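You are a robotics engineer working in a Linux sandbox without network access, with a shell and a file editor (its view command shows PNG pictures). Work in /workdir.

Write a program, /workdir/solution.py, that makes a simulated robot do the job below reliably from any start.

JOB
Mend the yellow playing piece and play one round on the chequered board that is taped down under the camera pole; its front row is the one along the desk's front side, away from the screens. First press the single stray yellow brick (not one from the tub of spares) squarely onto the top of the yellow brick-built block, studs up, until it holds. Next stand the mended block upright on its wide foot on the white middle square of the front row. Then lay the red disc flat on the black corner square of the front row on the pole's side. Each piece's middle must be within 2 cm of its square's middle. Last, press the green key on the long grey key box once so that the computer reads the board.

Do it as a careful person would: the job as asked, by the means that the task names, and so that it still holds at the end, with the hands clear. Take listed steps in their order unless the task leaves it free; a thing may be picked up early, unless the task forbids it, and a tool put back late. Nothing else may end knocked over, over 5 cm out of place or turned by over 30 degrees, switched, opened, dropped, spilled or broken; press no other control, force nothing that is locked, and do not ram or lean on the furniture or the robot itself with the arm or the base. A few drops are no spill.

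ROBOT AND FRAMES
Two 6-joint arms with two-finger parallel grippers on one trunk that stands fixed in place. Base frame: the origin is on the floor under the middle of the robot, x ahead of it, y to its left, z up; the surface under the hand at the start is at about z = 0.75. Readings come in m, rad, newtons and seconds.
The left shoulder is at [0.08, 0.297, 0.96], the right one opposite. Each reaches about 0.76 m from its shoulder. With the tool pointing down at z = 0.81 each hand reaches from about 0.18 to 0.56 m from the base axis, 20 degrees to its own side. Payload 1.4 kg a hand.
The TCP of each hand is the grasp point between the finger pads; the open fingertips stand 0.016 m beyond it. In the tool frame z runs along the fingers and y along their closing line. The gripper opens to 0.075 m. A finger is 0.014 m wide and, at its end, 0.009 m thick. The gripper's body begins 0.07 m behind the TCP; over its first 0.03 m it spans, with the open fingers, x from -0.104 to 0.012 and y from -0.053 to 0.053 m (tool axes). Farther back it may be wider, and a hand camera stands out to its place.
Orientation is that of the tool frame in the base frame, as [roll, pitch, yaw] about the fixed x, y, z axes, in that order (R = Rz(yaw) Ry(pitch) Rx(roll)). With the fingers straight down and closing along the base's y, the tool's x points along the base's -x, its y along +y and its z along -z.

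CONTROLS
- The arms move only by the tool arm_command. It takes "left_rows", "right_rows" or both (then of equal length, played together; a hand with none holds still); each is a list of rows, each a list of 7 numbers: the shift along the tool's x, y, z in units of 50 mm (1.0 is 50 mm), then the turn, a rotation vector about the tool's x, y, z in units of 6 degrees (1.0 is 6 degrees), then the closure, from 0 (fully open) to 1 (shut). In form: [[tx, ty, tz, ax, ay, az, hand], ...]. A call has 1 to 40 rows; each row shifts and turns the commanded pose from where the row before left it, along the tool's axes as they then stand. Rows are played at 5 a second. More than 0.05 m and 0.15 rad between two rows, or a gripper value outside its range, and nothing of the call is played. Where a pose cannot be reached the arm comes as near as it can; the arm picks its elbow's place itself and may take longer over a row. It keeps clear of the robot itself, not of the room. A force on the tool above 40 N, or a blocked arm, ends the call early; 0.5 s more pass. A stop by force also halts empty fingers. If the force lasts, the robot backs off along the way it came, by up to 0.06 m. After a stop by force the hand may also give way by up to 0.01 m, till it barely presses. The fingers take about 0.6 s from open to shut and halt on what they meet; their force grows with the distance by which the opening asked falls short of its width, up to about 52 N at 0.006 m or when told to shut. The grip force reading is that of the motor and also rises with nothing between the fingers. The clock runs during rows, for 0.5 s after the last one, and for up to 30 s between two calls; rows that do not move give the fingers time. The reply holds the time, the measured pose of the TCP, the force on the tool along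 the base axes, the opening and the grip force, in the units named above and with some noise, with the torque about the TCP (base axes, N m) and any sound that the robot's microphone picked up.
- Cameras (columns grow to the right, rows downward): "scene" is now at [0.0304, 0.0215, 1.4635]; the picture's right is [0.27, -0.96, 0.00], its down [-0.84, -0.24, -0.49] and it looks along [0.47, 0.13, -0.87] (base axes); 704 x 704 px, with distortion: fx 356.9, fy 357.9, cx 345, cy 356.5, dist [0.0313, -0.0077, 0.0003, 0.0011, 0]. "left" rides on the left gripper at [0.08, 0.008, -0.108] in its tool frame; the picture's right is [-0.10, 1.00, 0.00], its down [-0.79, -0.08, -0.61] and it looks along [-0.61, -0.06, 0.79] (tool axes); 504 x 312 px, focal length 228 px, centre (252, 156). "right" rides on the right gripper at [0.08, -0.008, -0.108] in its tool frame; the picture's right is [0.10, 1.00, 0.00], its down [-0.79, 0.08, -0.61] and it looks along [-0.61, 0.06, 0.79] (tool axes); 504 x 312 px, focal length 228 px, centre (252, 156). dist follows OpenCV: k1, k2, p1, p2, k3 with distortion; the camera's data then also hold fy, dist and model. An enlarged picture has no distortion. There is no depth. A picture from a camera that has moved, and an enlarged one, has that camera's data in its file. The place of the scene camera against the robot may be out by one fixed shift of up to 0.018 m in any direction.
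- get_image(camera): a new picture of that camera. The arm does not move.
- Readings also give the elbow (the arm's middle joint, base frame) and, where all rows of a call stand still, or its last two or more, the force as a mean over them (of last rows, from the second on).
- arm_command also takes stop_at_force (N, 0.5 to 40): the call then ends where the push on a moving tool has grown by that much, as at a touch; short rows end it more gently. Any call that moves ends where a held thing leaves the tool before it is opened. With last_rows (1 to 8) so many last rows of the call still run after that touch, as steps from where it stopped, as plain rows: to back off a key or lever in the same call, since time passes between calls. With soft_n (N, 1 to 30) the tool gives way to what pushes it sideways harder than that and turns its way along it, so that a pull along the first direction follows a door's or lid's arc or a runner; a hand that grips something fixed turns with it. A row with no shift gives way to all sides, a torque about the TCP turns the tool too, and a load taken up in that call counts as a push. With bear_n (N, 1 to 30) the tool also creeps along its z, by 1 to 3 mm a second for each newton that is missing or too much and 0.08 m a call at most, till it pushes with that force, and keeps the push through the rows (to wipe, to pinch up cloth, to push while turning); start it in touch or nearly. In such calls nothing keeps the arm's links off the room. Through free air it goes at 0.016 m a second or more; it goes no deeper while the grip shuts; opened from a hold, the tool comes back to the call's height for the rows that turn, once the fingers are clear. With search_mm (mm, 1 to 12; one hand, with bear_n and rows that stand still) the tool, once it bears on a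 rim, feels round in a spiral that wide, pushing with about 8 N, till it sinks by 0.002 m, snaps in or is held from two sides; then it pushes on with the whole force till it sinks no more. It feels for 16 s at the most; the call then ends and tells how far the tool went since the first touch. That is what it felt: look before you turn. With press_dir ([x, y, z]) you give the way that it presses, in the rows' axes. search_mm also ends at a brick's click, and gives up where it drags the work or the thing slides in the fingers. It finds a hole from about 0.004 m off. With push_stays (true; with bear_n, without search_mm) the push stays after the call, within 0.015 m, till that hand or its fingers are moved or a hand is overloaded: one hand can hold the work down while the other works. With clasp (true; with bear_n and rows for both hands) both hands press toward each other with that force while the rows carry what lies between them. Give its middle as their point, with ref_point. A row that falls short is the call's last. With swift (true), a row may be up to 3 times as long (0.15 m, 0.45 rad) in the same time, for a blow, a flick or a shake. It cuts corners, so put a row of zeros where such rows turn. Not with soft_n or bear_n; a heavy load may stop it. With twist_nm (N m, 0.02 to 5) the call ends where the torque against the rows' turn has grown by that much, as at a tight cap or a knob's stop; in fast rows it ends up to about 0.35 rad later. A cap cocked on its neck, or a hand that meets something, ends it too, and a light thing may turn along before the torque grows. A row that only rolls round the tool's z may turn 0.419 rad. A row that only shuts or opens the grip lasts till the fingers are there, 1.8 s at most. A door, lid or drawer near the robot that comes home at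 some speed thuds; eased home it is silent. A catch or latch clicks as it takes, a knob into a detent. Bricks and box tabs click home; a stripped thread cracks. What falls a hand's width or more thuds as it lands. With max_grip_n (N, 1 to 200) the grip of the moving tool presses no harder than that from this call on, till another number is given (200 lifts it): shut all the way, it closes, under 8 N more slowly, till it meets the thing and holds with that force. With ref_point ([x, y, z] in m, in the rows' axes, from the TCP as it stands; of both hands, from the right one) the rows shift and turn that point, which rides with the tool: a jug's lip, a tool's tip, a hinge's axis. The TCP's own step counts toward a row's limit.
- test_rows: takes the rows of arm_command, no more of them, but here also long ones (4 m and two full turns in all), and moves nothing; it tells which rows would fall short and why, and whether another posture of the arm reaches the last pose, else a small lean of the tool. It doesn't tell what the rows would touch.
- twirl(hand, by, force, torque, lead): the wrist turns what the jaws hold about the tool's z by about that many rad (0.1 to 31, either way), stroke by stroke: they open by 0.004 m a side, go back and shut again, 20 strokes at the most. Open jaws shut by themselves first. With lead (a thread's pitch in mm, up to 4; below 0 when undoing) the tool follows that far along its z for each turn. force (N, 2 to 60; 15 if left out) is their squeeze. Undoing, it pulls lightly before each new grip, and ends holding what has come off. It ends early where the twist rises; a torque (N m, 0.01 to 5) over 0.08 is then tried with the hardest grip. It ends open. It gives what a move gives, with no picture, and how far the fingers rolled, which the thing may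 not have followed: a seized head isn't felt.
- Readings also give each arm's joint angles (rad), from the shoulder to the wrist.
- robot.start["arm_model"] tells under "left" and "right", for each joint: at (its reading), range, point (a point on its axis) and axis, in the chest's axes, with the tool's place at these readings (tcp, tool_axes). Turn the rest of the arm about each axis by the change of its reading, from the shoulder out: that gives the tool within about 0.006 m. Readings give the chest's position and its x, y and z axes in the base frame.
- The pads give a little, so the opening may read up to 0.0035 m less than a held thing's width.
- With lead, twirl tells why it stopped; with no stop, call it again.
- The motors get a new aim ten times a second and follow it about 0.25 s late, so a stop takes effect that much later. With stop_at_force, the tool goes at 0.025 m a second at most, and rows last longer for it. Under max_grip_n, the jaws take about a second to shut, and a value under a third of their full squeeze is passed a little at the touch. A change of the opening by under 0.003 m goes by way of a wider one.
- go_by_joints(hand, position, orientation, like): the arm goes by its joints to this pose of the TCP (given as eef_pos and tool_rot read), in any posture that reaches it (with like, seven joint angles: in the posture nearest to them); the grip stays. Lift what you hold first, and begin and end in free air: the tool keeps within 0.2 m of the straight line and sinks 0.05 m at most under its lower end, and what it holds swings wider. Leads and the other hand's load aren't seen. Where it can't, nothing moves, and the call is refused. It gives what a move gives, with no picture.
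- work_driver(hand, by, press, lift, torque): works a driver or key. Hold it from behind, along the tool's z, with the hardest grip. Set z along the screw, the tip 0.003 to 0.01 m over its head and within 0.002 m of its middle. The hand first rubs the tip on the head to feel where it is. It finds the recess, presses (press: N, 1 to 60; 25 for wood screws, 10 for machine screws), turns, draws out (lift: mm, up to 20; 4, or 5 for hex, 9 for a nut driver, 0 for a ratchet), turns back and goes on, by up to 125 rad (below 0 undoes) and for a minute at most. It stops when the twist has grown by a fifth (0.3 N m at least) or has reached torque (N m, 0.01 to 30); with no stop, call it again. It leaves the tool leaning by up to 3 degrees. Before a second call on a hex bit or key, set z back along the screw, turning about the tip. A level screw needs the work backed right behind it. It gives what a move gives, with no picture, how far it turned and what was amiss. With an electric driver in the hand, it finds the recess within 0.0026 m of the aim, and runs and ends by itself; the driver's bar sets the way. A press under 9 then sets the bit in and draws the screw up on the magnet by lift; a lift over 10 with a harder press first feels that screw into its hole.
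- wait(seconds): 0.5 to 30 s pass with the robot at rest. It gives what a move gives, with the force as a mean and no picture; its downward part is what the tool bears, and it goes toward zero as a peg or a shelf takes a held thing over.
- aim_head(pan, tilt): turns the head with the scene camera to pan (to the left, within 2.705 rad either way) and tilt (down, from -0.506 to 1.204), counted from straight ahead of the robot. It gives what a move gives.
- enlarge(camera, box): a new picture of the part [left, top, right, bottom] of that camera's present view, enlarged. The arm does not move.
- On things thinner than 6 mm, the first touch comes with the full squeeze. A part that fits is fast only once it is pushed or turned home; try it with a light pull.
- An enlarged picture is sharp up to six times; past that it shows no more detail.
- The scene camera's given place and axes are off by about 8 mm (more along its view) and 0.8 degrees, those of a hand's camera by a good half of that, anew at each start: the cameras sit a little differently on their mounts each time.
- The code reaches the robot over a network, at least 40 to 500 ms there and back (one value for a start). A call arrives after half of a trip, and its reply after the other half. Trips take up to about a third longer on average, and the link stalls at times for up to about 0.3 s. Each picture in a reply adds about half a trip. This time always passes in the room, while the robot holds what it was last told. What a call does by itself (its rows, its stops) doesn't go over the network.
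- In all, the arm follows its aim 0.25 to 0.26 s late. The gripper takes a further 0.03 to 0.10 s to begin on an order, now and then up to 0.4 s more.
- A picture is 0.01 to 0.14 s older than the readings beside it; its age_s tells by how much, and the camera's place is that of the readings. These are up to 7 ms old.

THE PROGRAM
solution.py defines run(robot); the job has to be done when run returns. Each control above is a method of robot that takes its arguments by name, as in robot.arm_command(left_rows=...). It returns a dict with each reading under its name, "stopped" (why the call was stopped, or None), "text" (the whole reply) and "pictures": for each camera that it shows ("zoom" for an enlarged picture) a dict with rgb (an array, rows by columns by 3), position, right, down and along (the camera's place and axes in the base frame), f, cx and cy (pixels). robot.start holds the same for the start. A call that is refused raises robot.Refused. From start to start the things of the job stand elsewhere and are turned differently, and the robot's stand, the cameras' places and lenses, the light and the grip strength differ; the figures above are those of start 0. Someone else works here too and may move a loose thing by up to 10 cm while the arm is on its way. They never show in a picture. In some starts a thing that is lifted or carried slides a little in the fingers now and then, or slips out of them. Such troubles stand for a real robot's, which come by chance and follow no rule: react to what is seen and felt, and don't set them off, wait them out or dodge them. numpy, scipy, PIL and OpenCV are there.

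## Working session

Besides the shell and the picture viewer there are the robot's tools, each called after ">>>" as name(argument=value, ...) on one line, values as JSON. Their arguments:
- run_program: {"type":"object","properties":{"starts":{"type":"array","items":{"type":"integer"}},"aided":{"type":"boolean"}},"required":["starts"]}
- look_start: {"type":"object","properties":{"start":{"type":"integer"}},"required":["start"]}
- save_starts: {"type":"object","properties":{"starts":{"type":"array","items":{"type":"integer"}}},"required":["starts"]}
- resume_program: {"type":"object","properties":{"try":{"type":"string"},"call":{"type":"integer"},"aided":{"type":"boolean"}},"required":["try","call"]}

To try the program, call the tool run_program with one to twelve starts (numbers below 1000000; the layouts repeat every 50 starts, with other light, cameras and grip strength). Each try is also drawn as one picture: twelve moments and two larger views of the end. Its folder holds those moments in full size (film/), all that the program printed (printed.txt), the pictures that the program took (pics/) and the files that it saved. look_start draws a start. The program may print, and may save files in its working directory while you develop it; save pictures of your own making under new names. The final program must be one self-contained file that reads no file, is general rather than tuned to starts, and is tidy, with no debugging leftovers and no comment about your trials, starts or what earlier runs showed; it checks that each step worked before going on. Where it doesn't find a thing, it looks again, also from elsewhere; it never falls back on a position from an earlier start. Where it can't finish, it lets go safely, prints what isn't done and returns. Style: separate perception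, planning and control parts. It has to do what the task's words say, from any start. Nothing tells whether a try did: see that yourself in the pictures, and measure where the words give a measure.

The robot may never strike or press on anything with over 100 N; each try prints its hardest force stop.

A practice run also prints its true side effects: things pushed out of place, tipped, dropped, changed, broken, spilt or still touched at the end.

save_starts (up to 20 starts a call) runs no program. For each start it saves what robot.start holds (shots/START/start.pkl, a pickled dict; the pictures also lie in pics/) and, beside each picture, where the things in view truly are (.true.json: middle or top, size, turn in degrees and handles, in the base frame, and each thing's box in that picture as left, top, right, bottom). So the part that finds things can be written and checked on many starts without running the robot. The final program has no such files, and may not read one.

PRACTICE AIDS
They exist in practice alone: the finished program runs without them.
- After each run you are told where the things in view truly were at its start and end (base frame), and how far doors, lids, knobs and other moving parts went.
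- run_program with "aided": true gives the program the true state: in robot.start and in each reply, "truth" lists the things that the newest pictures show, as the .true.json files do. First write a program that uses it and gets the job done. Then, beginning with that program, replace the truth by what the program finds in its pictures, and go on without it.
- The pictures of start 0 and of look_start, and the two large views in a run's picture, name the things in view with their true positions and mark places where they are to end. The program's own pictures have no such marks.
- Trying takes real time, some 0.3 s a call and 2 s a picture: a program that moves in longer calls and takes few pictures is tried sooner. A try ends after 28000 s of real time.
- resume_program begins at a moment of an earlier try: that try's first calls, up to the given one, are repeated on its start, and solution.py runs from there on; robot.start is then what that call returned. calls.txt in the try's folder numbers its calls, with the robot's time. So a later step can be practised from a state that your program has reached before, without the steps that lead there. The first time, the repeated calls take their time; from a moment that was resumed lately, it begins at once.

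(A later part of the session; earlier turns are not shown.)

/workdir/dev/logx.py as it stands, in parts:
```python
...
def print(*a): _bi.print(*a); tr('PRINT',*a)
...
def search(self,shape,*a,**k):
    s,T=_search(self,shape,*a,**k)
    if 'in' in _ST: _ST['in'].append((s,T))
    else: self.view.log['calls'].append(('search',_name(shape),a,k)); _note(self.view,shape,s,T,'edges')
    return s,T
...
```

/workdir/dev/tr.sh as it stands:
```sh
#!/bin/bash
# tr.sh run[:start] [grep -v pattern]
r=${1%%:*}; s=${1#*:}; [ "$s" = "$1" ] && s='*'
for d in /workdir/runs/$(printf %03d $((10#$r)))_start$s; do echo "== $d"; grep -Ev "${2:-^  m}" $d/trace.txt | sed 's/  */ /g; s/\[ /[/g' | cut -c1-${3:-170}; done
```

```bash
cd /workdir; dev/tr.sh 041:3 'touch_down|track_piece|gauge_hold|run_in' 200 | sed -n '/p70/,$p' | head -120; ls runs/041_start3; cat runs/041_start3/printed.txt | tail -20
```

```text
 p70 gauge_seat edges BRICK 0.69 [255.8 197.7 775.8 2.2 -2.3 87.8]
 p70 gauge_seat e171 o0.94 up1.0 BLOCK 0.72 [256.6 198.6 747.3 2.1 -0.5 89.6]
gauge_seat [0.3 1.4 1.2 -1.8 -0.1 -1.8]
 m195 l rise<seat_brick t292 [251.6 197.5 800.1] F-2.3 op30.5 
 m204 l sink<seat_brick t305 [258.3 197. 793. ] F5.7 op30.5 
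 p75 gauge_seat edges BRICK 0.67 [258.5 197.2 773.9 2.1 -3. 88.5]
 p75 gauge_seat e167 o0.92 up1.0 BLOCK 0.74 [254.7 199.6 746.5 1.7 -1.6 89.6]
gauge_seat [-1.4 -3.2 1.3 -1.5 -0.3 -1.1]
 m206 l rise<seat_brick t307 [254.6 197.8 799.6] F-1.9 op30.5 
 m216 l sink<seat_brick t322 [257.1 197.9 794.3] F5.8 op30.5 
 p80 gauge_seat edges BRICK 0.69 [257.1 197.8 774.4 0.8 -1.3 88. ]
 p80 gauge_seat e169 o0.94 up1.0 BLOCK 0.70 [257.1 199.6 746.6 1.8 -2.3 88.3]
gauge_seat [-0.7 -0.1 1.3 1. 1.1 -0.3]
 m218 l press<press_home t324 [258.2 197.8 792. ] F15.3 op30.5 
 m219 l press<press_home t325 [258.3 197.8 791.8] F16.8 op30.5 
 m220 l press<press_home t327 [258.2 197.8 791.7] F19.4 op30.5 
 m221 l press<press_home t328 [256.3 197.6 793.5] F3.1 op30.5 
 m223 l rise<holds t331 [250.2 198.3 805.8] F-2.5 op30.5 
 m230 l sink<seat_brick t342 [255.1 198.3 794.6] F5.1 op30.5 
 p85 gauge_seat edges BRICK 0.71 [254. 198.9 777.1 3.5 -1.1 89.7]
 p85 gauge_seat e170 o0.94 up1.0 BLOCK 0.72 [255.3 199.6 746.7 1.7 -2.6 89. ]
gauge_seat [0.1 -0.2 1.2 1.5 -1.9 0.7]
 m232 l press<press_home t344 [256. 199.1 792.2] F16.0 op30.5 
 m233 l press<press_home t346 [255.9 198.9 792. ] F18.6 op30.5 
 m234 l press<press_home t347 [255.1 198.4 793.3] F4.1 op30.5 
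 m236 l rise<holds t349 [248.9 200.3 804.1] F-2.8 op30.5 
 m245 l sink<seat_brick t362 [254.9 199.5 794.5] F5.7 op30.5 
 p91 gauge_seat edges BRICK 0.69 [254.3 200. 776.6 3. -2.2 90. ]
 p91 gauge_seat e164 o0.92 up1.0 BLOCK 0.72 [255.9 200.6 746.8 1.8 -2.5 89.9]
gauge_seat [0.3 0.3 1.2 0.3 -1.2 0. ]
 m247 l press<press_home t364 [255.6 200.2 792.2] F15.9 op30.5 
 m248 l press<press_home t365 [255.3 199.7 792. ] F18.5 op30.5 
 m249 l press<press_home t366 [254.4 199.3 793.3] F5.3 op30.5 
 m251 l rise<holds t370 [248.8 200.6 803.7] F-2.4 op30.5 
PRINT Setback: the brick does not hold
 m254 l rise<give_up t372 [241.6 202. 820.5] F-2.7 op30.5 
 m255 l travel<give_up t377 [332.8 103.2 815.7] F0.5 op30.5 
 m304 l set_opening<let_go t436 [337.7 96.9 766.2] F1.9 op39.1 
 m305 l rise<release t439 [329.9 97.8 822.4] F-2.2 op39.2 
 m306 l rise<recover t441 [324.8 100. 877. ] F-2.2 op39.2 
 m307 l travel<park t447 [260. 376.1 965.6] F1.2 op39.2 
 p96 find_pieces e108 o0.93 up1.0 BRICK 0.75 [332. 102.2 749.5 -0. -0. 127.8]
 p96 find_pieces BLOCK NONE ['0.62', '0.33', '0.29', '0.28']
 p96 find_pieces MENDED NONE ['0.35', '0.29', '0.36', '0.49']
 p97 find_pieces BRICK NONE ['0.49', '0.55', '0.61', '0.58']
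 p97 find_pieces e196 o0.95 up1.0 BLOCK 0.67 [253.3 201.2 742.5 -0. -0. 93. ]
 p97 find_pieces e100 o0.89 up1.0 MENDED 0.55 [254.4 202.3 737.8 0. -0. 93. ]
 p98 find_pieces e79 o0.94 up1.0 DISC 0.90 [286. -204.9 759.6 -0. -0. 0. ]
explain_fits block [251.1 199.1 750. 0. 0. 93. ]; brick [331.8 102.1 750. -0. -0. 127.8]; disc [289.3 -207.8 750. -0. 0. 0. ]
plan_transfer brick left m1.14 w32 hold [0. -9.9 -90. ] goal [251.1 199.1 778.8 0. 0. -87. ]
 m314 l travel<sight t465 [326.9 98.3 823.9] F1.5 op45.5 
 p100 sight_piece e101 o0.94 up1.0 BRICK 0.74 [336.5 97.7 755.2 0.9 -1.8 127.1]
 m317 l straddle<grip t467 [330.4 95.8 828. ] F0.6 op45.5 
 m323 l sink<straddle t476 [333.7 95.2 774.6] F1.9 op45.5 
 m325 l sink<straddle t477 [333.7 95.2 774.6] F1.5 op45.5 
 m326 l set_opening<grip t478 [333.3 94.9 774.4] F1.8 op30.7 
 m327 l rise<pick_up t480 [327.4 96.2 805.2] F-3.2 op30.7 
 m329 l travel<carry_over t490 [259.1 195.2 823.2] F2.0 op30.7 
 p107 sight_piece e137 o0.92 up1.0 BLOCK 0.67 [251.4 203.5 747.6 2. 0.4 91.9]
 m341 l sink<seat_brick t506 [248.5 201.6 796.4] F4.2 op30.7 
 p111 gauge_seat edges BRICK 0.68 [248.5 202.3 776.6 4.4 0.3 -87.8]
 p111 gauge_seat e178 o0.93 up1.0 BLOCK 0.72 [249.6 203.3 746.3 1.9 -1.8 89.7]
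gauge_seat [-0. -0.1 1.2 -2. 2.5 2.4]
 m343 l rise<seat_brick t508 [242.7 200.5 802.5] F-2.2 op30.7 
 m350 l sink<seat_brick t519 [243.7 202. 796.3] F4.0 op30.7 
 p115 gauge_seat edges BRICK 0.66 [243.4 202.4 777. 3.7 0.5 -89.5]
 p115 gauge_seat e176 o0.94 up1.0 BLOCK 0.74 [245.1 203. 746.5 1.8 -2. 90.8]
gauge_seat [-0.3 -0.3 1.2 -2.5 2. -0.3]
 m352 l press<press_home t521 [244.9 201.7 794.2] F13.6 op30.7 snap 
 m353 l press<press_home t522 [243. 201.6 795.4] F2.3 op30.7 
 m355 l rise<holds t526 [236.1 200.3 805.8] F-2.6 op30.7 
 m368 l set_opening<let_go t542 [242.4 202.6 795.7] F1.7 op39.5 
 m369 l rise<release t544 [235.1 202.5 851.5] F-2.3 op39.5 
 m370 l travel<park t548 [255.6 378.7 961.8] F-2.4 op39.5 
 p120 find_pieces BRICK NONE ['0.52', '0.52', '0.58', '0.57']
 p120 find_pieces BLOCK NONE ['0.55', '0.52']
 p120 find_pieces e208 o0.91 up1.0 MENDED 0.66 [248.5 200.6 740.3 -0. -0. 91.3]
 p121 find_pieces e76 o0.96 up1.0 DISC 0.90 [288.8 -207.4 759.9 -0. -0. 0. ]
explain_fits mended block [245.7 197.9 750. 0. 0. 91.3]; disc [292.2 -210.4 750. -0. 0. 0. ]
PRINT Setback: stop after mending
 p123 find_pieces BRICK NONE ['0.52', '0.52', '0.58', '0.57']
 p123 find_pieces BLOCK NONE ['0.55', '0.51']
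 p123 find_pieces e209 o0.91 up1.0 MENDED 0.66 [248.5 200.6 740.2 -0. -0. 91.3]
 p124 find_pieces e79 o0.96 up1.0 DISC 0.90 [288.8 -207.4 760. 0. -0. 0. ]
explain_fits mended block [245.7 197.9 750. 0. 0. 91.3]; disc [292.2 -210.4 750. -0. 0. 0. ]
PRINT Not done: stand the block on its square; lay the disc on its square
cpu 113
calls.txt
film
film.png
log.pkl
pics
printed.txt
solution.py
trace.txt
SCENARIO slipbr90+stop@3
INJECT slipbr90
t54 travel<carry_over  injected slip
Setback: injected slip
t244 press<press_home pop 
Setback: the brick does not hold
t521 press<press_home snap 
Setback: stop after mending
Not done: stand the block on its square; lay the disc on its square
```

```bash
cd /workdir; dev/tr.sh 041:3 'touch_down|run_in' 200 | sed -n '1,/p39/p' | head -120; cat dev/w.py
```

```text
== /workdir/runs/041_start3
PRINT SCENARIO slipbr90+stop@3
calibrate_mount [77.6 9.4 -105.3]
calibrate_mount [74.7 -6. -100.5]
 m1 l travel<park t5 [259.9 379.5 969.1] F1.6 op75.0 
 m2 r travel<park t11 [260.2 -379.5 969.4] F1.6 op75.1 
 p1 find_taped_board board BOARD 0.92 [585.2 161.1 762.9 0.8 -0.3 -0.1]
is_taped True
 p3 find_green_key edges KEYS 0.49 [756.2 -369.6 771.8 1.2 -4.7 91.6]
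 p4 find_green_key edges KEYS 0.85 [545.8 -155.3 777. -0.9 1.5 -90.8]
facing_front [583.9 151.2 753. 0. -0. -0.1]
find_pole [-0. -146. -0.]
 p7 find_pieces e113 o0.89 up1.0 BRICK 0.76 [318.7 220.7 742.2 0. -0. 90. ]
 p7 find_pieces BLOCK NONE ['0.39', '0.33', '0.26', '0.41']
 p7 find_pieces MENDED NONE ['0.34', '0.30', '0.34', '0.24']
 p8 find_pieces BRICK NONE ['0.54', '0.53', '0.64', '0.65']
 p8 find_pieces e174 o0.95 up1.0 BLOCK 0.67 [261.9 188.4 742.9 0. -0. 95.1]
 p8 find_pieces MENDED NONE ['0.57', '0.51', '0.32']
 p9 find_pieces e76 o0.96 up1.0 DISC 0.90 [281.4 -214.1 759.9 -0. -0. 0. ]
explain_fits block [259.7 186.5 750. 0. 0. 95.1]; brick [315.7 218.3 750. 0. 0. 90. ]; disc [284.7 -217.1 750. -0. 0. 0. ]
plan_transfer brick left m1.18 w16 hold [-0. 0. -180.] goal [259.7 186.5 778.8 0. 0. 95.1]
 m21 l travel<sight t37 [316.6 219.1 827.7] F0.9 op29.8 
 p11 sight_piece e85 o0.92 up1.0 BRICK 0.72 [324.3 230.5 751.6 2.3 -2.6 89. ]
 m24 l straddle<grip t38 [320.1 228.6 824.9] F-0.8 op29.8 
 p12 track_piece e110 o0.92 up1.0 BRICK 0.77 [322.8 229.1 751.3 2.7 -1.6 89.3]
 p13 track_piece e111 o0.91 up1.0 BRICK 0.76 [322.9 229.2 751.7 2.8 -1.3 89.2]
 m30 l sink<straddle t47 [321.7 227.6 773.7] F2.4 op29.8 
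 p14 track_piece e106 o0.93 up1.0 BRICK 0.75 [322.5 227.7 751. 2.5 -1.5 89.1]
 m32 l sink<straddle t48 [321.9 227.7 771.1] F2.0 op29.8 
 m33 l set_opening<grip t50 [321.3 227.8 770.2] F3.0 op14.6 
 m34 l rise<pick_up t52 [319.3 230.2 806.4] F-3.2 op14.6 
 p15 gauge_hold edges BRICK 0.72 [319.3 229.5 786.1 2.5 -1.3 90.3]
gauge_hold [1.9 -0.4 -20.3 0. -0.8 -180. ]
PRINT INJECT slipbr90
 m36 l travel<carry_over t54 [269.7 185.2 828.2] F1.5 op25.4 injected slip 
PRINT Setback: injected slip
 m37 l rise<give_up t57 [266.4 188.3 846.5] F-2.5 op0.0 
 m38 l rise<release t59 [263. 191.1 904.2] F-2.4 op0.0 
 m39 l travel<park t64 [255.8 380.3 963.3] F-2.3 op0.0 
 p17 find_pieces BRICK NONE ['0.57', '0.51', '0.62', '0.66']
 p17 find_pieces e179 o0.95 up1.0 BLOCK 0.67 [267.1 195.8 742.9 -0. -0. 95. ]
 p17 find_pieces MENDED NONE ['0.58', '0.51', '0.31']
 p18 find_pieces e97 o0.88 up1.0 BRICK 0.73 [214.5 90. 744. 0. -0. 156.3]
 p18 find_pieces BLOCK NONE ['0.27', '0.33', '0.34', '0.30']
 p18 find_pieces MENDED NONE ['0.28', '0.29', '0.42', '0.28']
 p19 find_pieces e76 o0.96 up1.0 DISC 0.90 [286.5 -206.7 759.9 -0. -0. 0. ]
explain_fits block [264.9 193.9 750. -0. 0. 95. ]; brick [213.1 89.3 750. -0. -0. 156.3]; disc [289.9 -209.7 750. -0. 0. 0. ]
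plan_transfer brick right m0.56 w16 hold [0. 40.5 -0. ] goal [264.9 193.9 778.8 -0. 0. 95. ]
plan_transfer brick right m0.94 w16 hold [-0. -28.6 180. ] goal [339. 108.8 750. -0. -0. 126.3]
plan_transfer block left m1.13 w16 hold [-0. 0. -180.] goal [339. 108.8 750. -0. 0. 65. ]
plan_transfer brick left m1.16 w32 hold [-0. -5. 90.] goal [264.9 193.9 778.8 -0. 0. 95. ]
plan_transfer brick right m0.56 w16 hold [0. 40.5 -0. ] goal [339. 108.8 778.8 -0. 0. 65. ]
 m46 r travel<sight t85 [220.1 88.3 829.1] F0.7 op29.9 
 p21 sight_piece e70 o0.92 up1.0 BRICK 0.68 [209.3 94.3 756.1 -2.2 -4.4 153. ]
 m49 r straddle<grip t87 [233.2 81.3 828.1] F-1.5 op29.9 
 p22 track_piece e83 o0.93 up1.0 BRICK 0.71 [210.3 95. 753.5 -1.9 -1.9 152.9]
 m54 r sink<straddle t95 [211.6 94.8 773.6] F2.3 op29.9 
 p23 track_piece e93 o0.91 up1.0 BRICK 0.74 [210.5 95.1 753.4 -2.1 -2. 153. ]
 m56 r sink<straddle t97 [211.6 94.8 773.5] F1.4 op29.9 
 m57 r set_opening<grip t98 [211.3 94.5 773.1] F1.7 op14.5 
 m58 r rise<pick_up t100 [224.3 86.5 804.6] F-2.2 op14.5 
 p24 gauge_hold edges BRICK 0.64 [222.3 87.1 785.4 -2. 1.7 152.6]
 p24 gauge_hold e55 o0.90 up1.0 BRICK 0.64 [223.3 87.6 784.7 0.8 -3.3 152.7]
gauge_hold [6.3 0.2 -18.2 -0. -23.9 180. ]
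 m60 r travel<carry_over t104 [336.9 111.1 808.2] F1.0 op14.5 
 p25 gauge_hold edges BRICK 0.67 [335.9 112.7 789.2 -0.4 0.9 126.7]
 p25 gauge_hold e71 o0.90 up1.0 BRICK 0.67 [335.8 112.7 789.2 -0.4 0.9 126.7]
gauge_hold [6.2 0.2 -18.1 -0. -23.7 -180. ]
 m91 r set_opening<let_go t142 [338.9 109.2 771.7] F2.1 op23.3 
 m92 r rise<release t144 [336.4 105.6 826.5] F-3.0 op23.4 
 m93 r rise<recover t146 [336.6 105.1 883.8] F-1.7 op23.4 
 m94 r travel<park t154 [261.3 -378.2 970.3] F1.0 op23.4 
 p27 find_pieces e103 o0.92 up1.0 BRICK 0.75 [335.1 105.7 745.7 -0. -0. 128. ]
 p27 find_pieces BLOCK NONE ['0.63', '0.34', '0.31', '0.38']
 p27 find_pieces MENDED NONE ['0.35', '0.29', '0.37', '0.42']
 p28 find_pieces BRICK NONE ['0.55', '0.54', '0.65', '0.60']
 p28 find_pieces e180 o0.94 up1.0 BLOCK 0.68 [264.7 198.7 743.2 -0. -0. 95.1]
 p28 find_pieces MENDED NONE ['0.57', '0.52', '0.32']
 p29 find_pieces e76 o0.96 up1.0 DISC 0.90 [284.3 -203.7 760. -0. -0. 0. ]
explain_fits block [262.6 196.9 750. 0. 0. 95.1]; brick [333.3 105.1 750. -0. -0. 128. ]; disc [287.7 -206.8 750. -0. 0. 0. ]
plan_transfer brick left m1.16 w32 hold [-0. -5. 90.] goal [262.6 196.9 778.8 0. 0. 95.1]
 m101 l travel<sight t168 [328.3 108.4 823.7] F0.5 op46.2 
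 p31 sight_piece e106 o0.93 up1.0 BRICK 0.74 [336.1 103.4 747.5 1.7 -2.3 127.1]
 m104 l straddle<grip t170 [332.4 103.7 820.9] F0.7 op46.2 
 p32 track_piece e104 o0.92 up1.0 BRICK 0.75 [336.3 101.7 746.5 1.4 -2.9 127. ]
 m108 l sink<straddle t176 [334.4 103.6 765.7] F2.2 op46.2 
 p33 track_piece e104 o0.92 up1.0 BRICK 0.76 [335.9 101.5 746.3 1.2 -3. 126.8]
 m110 l sink<straddle t178 [334.3 103.6 765.7] F1.6 op46.2 
 m111 l set_opening<grip t179 [333.2 104.4 765.3] F2.1 op30.5 
 m112 l rise<pick_up t181 [326.8 107.1 793.8] F-2.5 op30.5 
 p34 gauge_hold edges BRICK 0.69 [327.1 107. 774.7 1.5 -2.4 126.9]
 p34 gauge_hold e78 o0.91 up1.0 BRICK 0.69 [327.1 107. 774.6 1.5 -2.4 126.9]
gauge_hold [1.1 -0.4 -19.1 -0. -5.6 90. ]
 m114 l travel<carry_over t186 [270.9 196.9 817.5] F0.3 op30.5 
 p35 gauge_hold edges BRICK 0.67 [270.1 196.2 798.1 -0.8 0.4 95.2]
 p35 gauge_hold BRICK NONE ['0.67', '0.44', '0.49']
gauge_hold [1.3 -0.6 -19.4 -0. -6. 90. ]
 p37 sight_piece e130 o0.93 up1.0 BLOCK 0.63 [265.2 200.5 747.3 2.1 -1.5 94.1]
 p38 gauge_hold edges BRICK 0.71 [263.9 198.9 787.8 1.1 -1. 94.3]
gauge_hold [1.4 -0.6 -19.5 -0. -5.7 90. ]
 p39 track_piece e163 o0.93 up1.0 BLOCK 0.71 [264.9 198.8 747.1 2.1 -1.4 93.8]
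# python3 w.py run[:start] sel cols scale [nofits] [fullsize]: montage of logged views with fits
import pickle,sys,glob; sys.path.insert(0,'/workdir/dev'); from mont import *
ims=[]
for spec in sys.argv[1].split('+'):
  for d in sorted(glob.glob("/workdir/runs/%03d_start%s"%(int(spec.split(":")[0]),(spec.split(":")+["*"])[1]))):
    P=[l for l in pickle.load(open(d+'/log.pkl','rb'))['log'] if l['kind']=='pic']
    sel=sys.argv[2].split(',') if len(sys.argv)>2 and sys.argv[2] else None
    if sel: sel=[x for s in sel for x in ([str(i) for i in range(int(s.split('-')[0]),int(s.split('-')[1])+1)] if '-' in s else [s])]
    for k,l in enumerate(P):
      if sel is None or l['tag'] in sel or str(k) in sel:
        im=cv2.imdecode(l['view']['rgb'],1)
        if (len(sys.argv)<=5 or sys.argv[5]=='f') and l['fits']:
            f=max(l['fits'],key=lambda f:f[0])
            for u in f[3]: cv2.circle(im,tuple(np.round(np.clip(u,-999,999)*16).astype(int)),6 if im.shape[0]<400 else 20,(0,90,255),-1,cv2.LINE_AA,4)
        if im.shape[0]>312: im=cv2.resize(im,(312,312),interpolation=cv2.INTER_AREA) if len(sys.argv)<=6 else im
        cv2.putText(im,'s%s p%d %s %s'%(d.split('start')[1],k,l['tag'][:11],' '.join('%.2f'%f[0] for f in l['fits'])),(4,16),0,0.5,(0,255,255),1); ims.append(im)
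mont(ims,int(sys.argv[3]) if len(sys.argv)>3 else 4,'/workdir/dev/m1.png',float(sys.argv[4]) if len(sys.argv)>4 else 0.8)
```

```bash
cd /workdir; python3 dev/w.py 041:3 45,46,55,56,65,66,80,91,115,116 3 1.0 n
```

```text
(no output)
```

View /workdir/dev/m1.png

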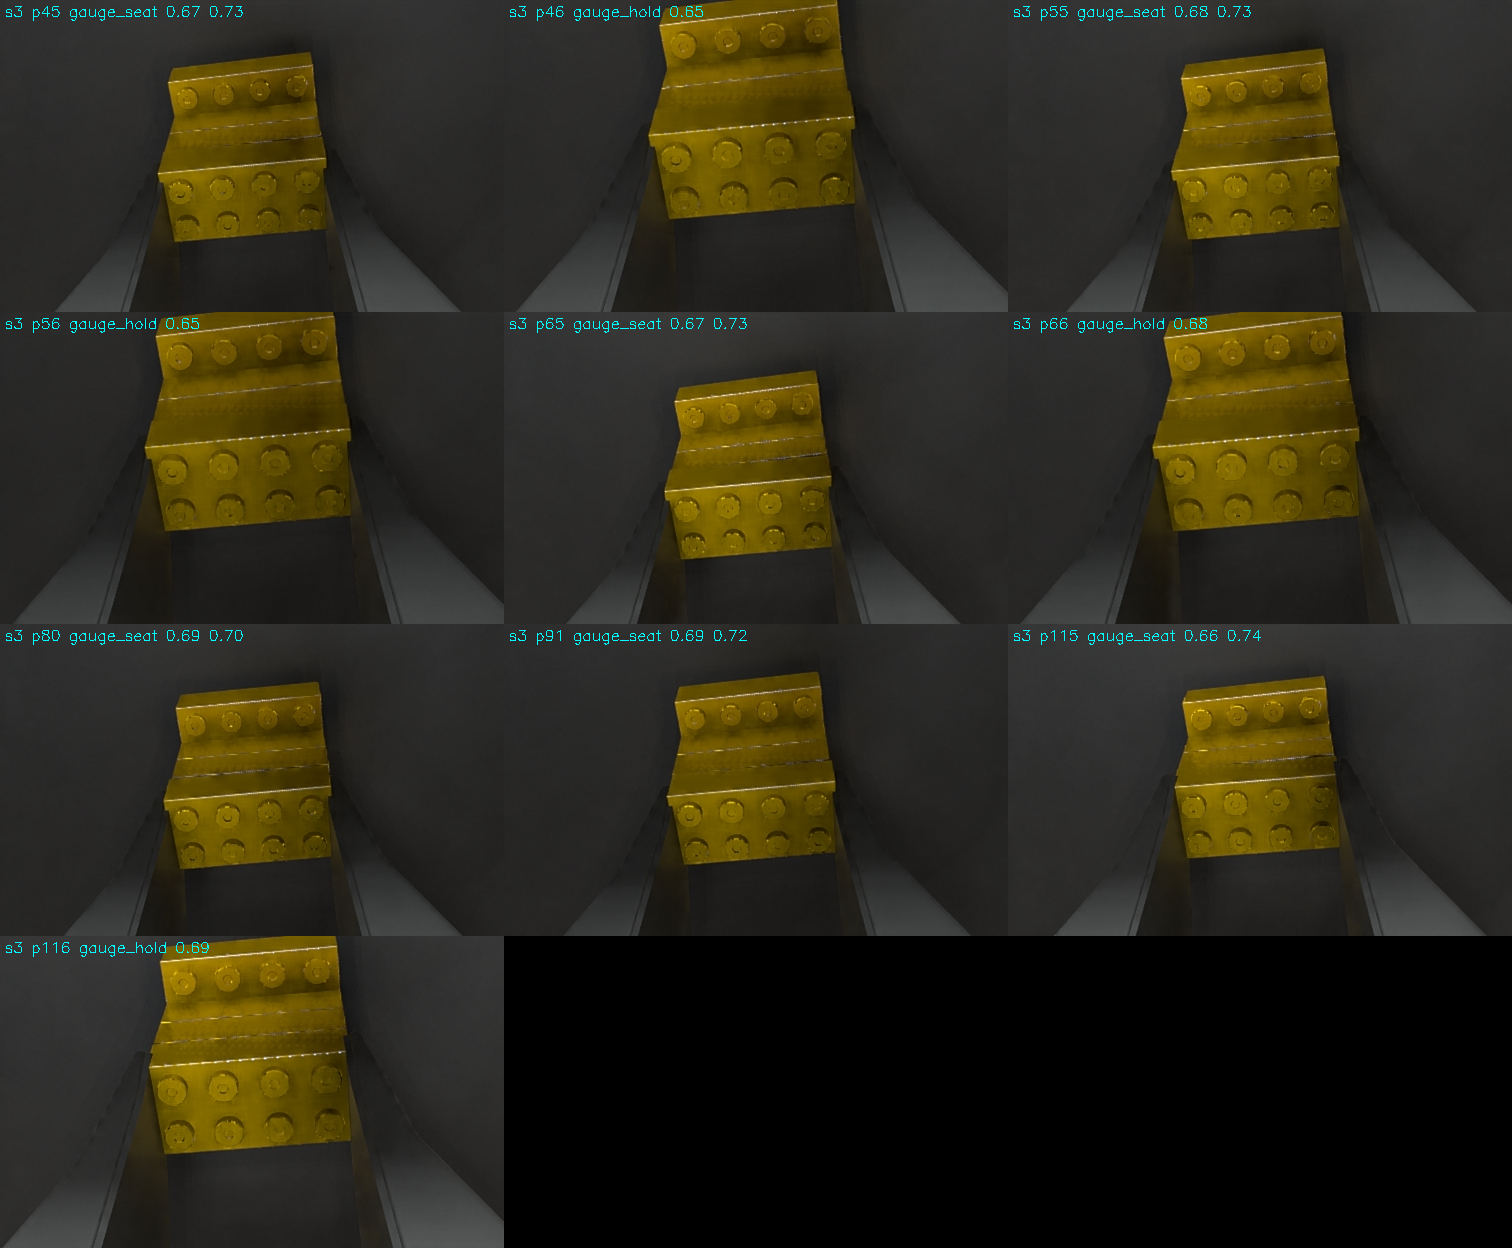

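```bash
cd /workdir; cat > dev/t40.py <<'EOF'
import re,glob,sys,numpy as np
rows=[]
for d in sorted(glob.glob('/workdir/runs/0*_start*')):
    r=int(d.split('/')[-1][:3])
    if r<int(sys.argv[1]): continue
    try: L=open(d+'/trace.txt').read().split('\n')
    except: continue
    num=lambda s:[float(x) for x in re.findall(r'-?\d+\.?\d*',s[s.index('['):s.index(']')])]
    hold=seat=None; F0=0; w=None; cur=None; k=0
    for l in L:
        s=re.sub(' +',' ',l)
        if s.startswith('gauge_hold [') : hold=num(s)
        if s.startswith('gauge_seat ['): seat=num(s)
        m=re.search(r' m\d+ (\w) (\w+)<(\w+) t(\d+) \[.*\] F(-?[\d.]+) op([\d.]+)(.*)',s)
        if not m: continue
        if m[2]=='run_in': F0=float(m[5])
        if m[2]=='press' and m[3]=='press_home':
            if cur is None: k+=1; cur=dict(d=d.split('/')[-1],k=k,hold=hold,seat=seat,F=[],ev='',w=float(m[6]),side=m[1]); rows.append(cur)
            cur['F'].append(round(float(m[5])-F0,1)); cur['ev']+=m[7].strip()
        else: cur=None
for c in rows:
    if len(sys.argv)>2 and 'snap' in c['ev'] and c['k']==1: continue
    print(c['d'],c['k'],c['side'],'w%d'%c['w'],c['hold'],c['seat'],c['F'],c['ev'])
print(len(rows),sum('snap' in c['ev'] for c in rows))
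import pickle; pickle.dump(rows,open('/tmp/presses.pkl','wb'))
EOF
python3 dev/t40.py 25 x | cut -c1-200
```

```text
040_start31 1 l w30 [0.5, -0.4, -19.8, -0.0, -0.6, 90.0] [0.1, -0.2, 1.2, -0.3, 0.8, -1.0] [12.7, 0.9] 
040_start31 2 l w30 [-0.0, -0.3, -19.4, -0.0, -1.0, 90.0] [0.2, 0.4, 1.2, 2.3, -0.1, -0.1] [12.7, 1.9] 
040_start31 3 l w30 [0.1, -0.4, -19.8, -0.0, -0.7, 90.0] [0.3, -0.2, 1.2, -0.1, 0.8, -0.9] [13.9, 15.9, 1.2] 
040_start31 4 l w30 [0.2, -0.3, -19.9, 0.0, -0.5, 90.0] [0.3, -0.2, 1.3, -0.3, 0.5, -0.3] [15.1, 15.9, 1.6] 
040_start31 5 l w30 [0.2, -0.4, -19.9, -0.0, -0.6, 90.0] [0.3, -0.3, 1.2, 0.1, -0.1, 0.3] [15.8, 1.4] 
040_start31 6 l w30 [0.4, -0.4, -20.3, -0.0, -0.5, 90.0] [0.2, -0.2, 1.3, -0.2, 0.3, -0.2] [16.0, 0.9] snap
041_start3 1 l w30 [1.4, -0.6, -19.5, -0.0, -5.6, 90.0] [0.3, 0.4, 1.2, 2.8, -1.3, -0.2] [12.3, 12.9, 2.3] 
041_start3 2 l w30 [1.4, -0.6, -19.4, -0.0, -5.7, 90.0] [0.3, 0.4, 1.2, 2.2, -2.2, 0.3] [13.2, 14.2, 17.0, 0.8] pop
041_start3 3 l w30 [1.5, -0.6, -19.6, -0.0, -5.7, 90.0] [0.1, 0.3, 1.2, 2.8, -1.7, -0.8] [15.4, 16.6, 1.1] 
041_start3 4 l w30 [1.5, -0.7, -19.6, -0.0, -5.7, 90.0] [-0.7, -0.1, 1.3, 1.0, 1.1, -0.3] [13.4, 14.9, 17.5, 1.2] 
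041_start3 5 l w30 [0.7, -0.4, -18.7, 0.0, -4.9, 90.0] [0.1, -0.2, 1.2, 1.5, -1.9, 0.7] [14.3, 16.9, 2.4] 
041_start3 6 l w30 [0.2, -0.3, -18.1, 0.0, -4.2, 90.0] [0.3, 0.3, 1.2, 0.3, -1.2, 0.0] [14.4, 17.0, 3.8] 
041_start3 7 l w30 [4.1, -0.6, -21.0, -0.0, -9.6, -90.0] [-0.3, -0.3, 1.2, -2.5, 2.0, -0.3] [11.8, 0.5] snap
23 12
```

```bash
cd /workdir; ls runs | tr '\n' ' '; echo; grep -h " press<" runs/033_start*/trace.txt | sed 's/  */ /g' | head -10
```

```text
003_start0 004_start0 005_start0 006_start0 007_start0 008_start0 009_start0 010_start0 011_start0 011_start1 011_start25 012_start0 012_start25 013_start0 014_start11 014_start23 015_start0 015_start11 015_start23 015_start27 015_start30 015_start38 016_start0 017_start0 018_start0 019_start0 020_start0 021_start0 022_start0 022_start2 022_start3 022_start4 023_start1 023_start2 023_start3 023_start4 024_start34 025_start11 025_start13 025_start2 025_start23 025_start34 025_start5 025_start6 025_start7 026_start10 026_start12 026_start14 026_start15 026_start19 026_start24 026_start27 026_start30 026_start34 026_start38 026_start8 026_start9 027_start16 027_start17 027_start18 027_start19 027_start27 027_start34 027_start51 027_start52 027_start57 027_start63 028_start11 029_start20 029_start21 029_start22 029_start25 029_start26 029_start27 029_start28 029_start29 029_start31 029_start32 029_start33 029_start51 030_start22 030_start26 030_start32 030_start33 030_start35 030_start36 030_start37 030_start39 030_start50 030_start51 030_start61 030_start74 031_start0 031_start12 031_start14 031_start16 031_start20 031_start28 031_start29 031_start3 031_start36 031_start9 032_start28 033_start52 033_start54 033_start55 033_start56 033_start57 033_start58 033_start60 033_start63 033_start65 033_start67 033_start68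 033_start69 034_start53 034_start59 034_start62 034_start64 034_start66 034_start69 034_start70 034_start71 034_start72 034_start73 034_start75 034_start77 035_start10 035_start17 035_start18 035_start21 035_start23 035_start28 035_start5 035_start8 036_start23 037_start23 038_start23 039_start23 040_start10 040_start12 040_start17 040_start23 040_start26 040_start3 040_start31 040_start8 041_start1 041_start14 041_start20 041_start22 041_start29 041_start3 041_start5 041_start8 
 m106 l press<press t210 [312.7 47. 796.1] F15.4 op30.4 snap, pop 
 m219 r press<press t429 [ 548.2 -193.4 799. ] F6.3 op0.0 
 m52 l press<press t74 [323.4 7.2 800.5] F13.8 op14.5 
 m53 l press<press t75 [323. 6.6 800.2] F15.5 op14.5 
 m63 l press<press t89 [322. 10. 800.4] F15.6 op14.5 
 m64 l press<press t90 [322.7 10. 800.2] F16.8 op14.5 
 m76 l press<press t109 [323.8 11.5 801. ] F16.9 op14.5 snap 
 m194 r press<press t309 [ 594.5 -138.9 806.8] F6.6 op0.5 
 m63 l press<press t90 [438.5 -3.2 797.3] F13.1 op14.3 snap, pop 
 m178 r press<press t273 [ 596.2 -191.6 801.3] F5.8 op0.0 
```

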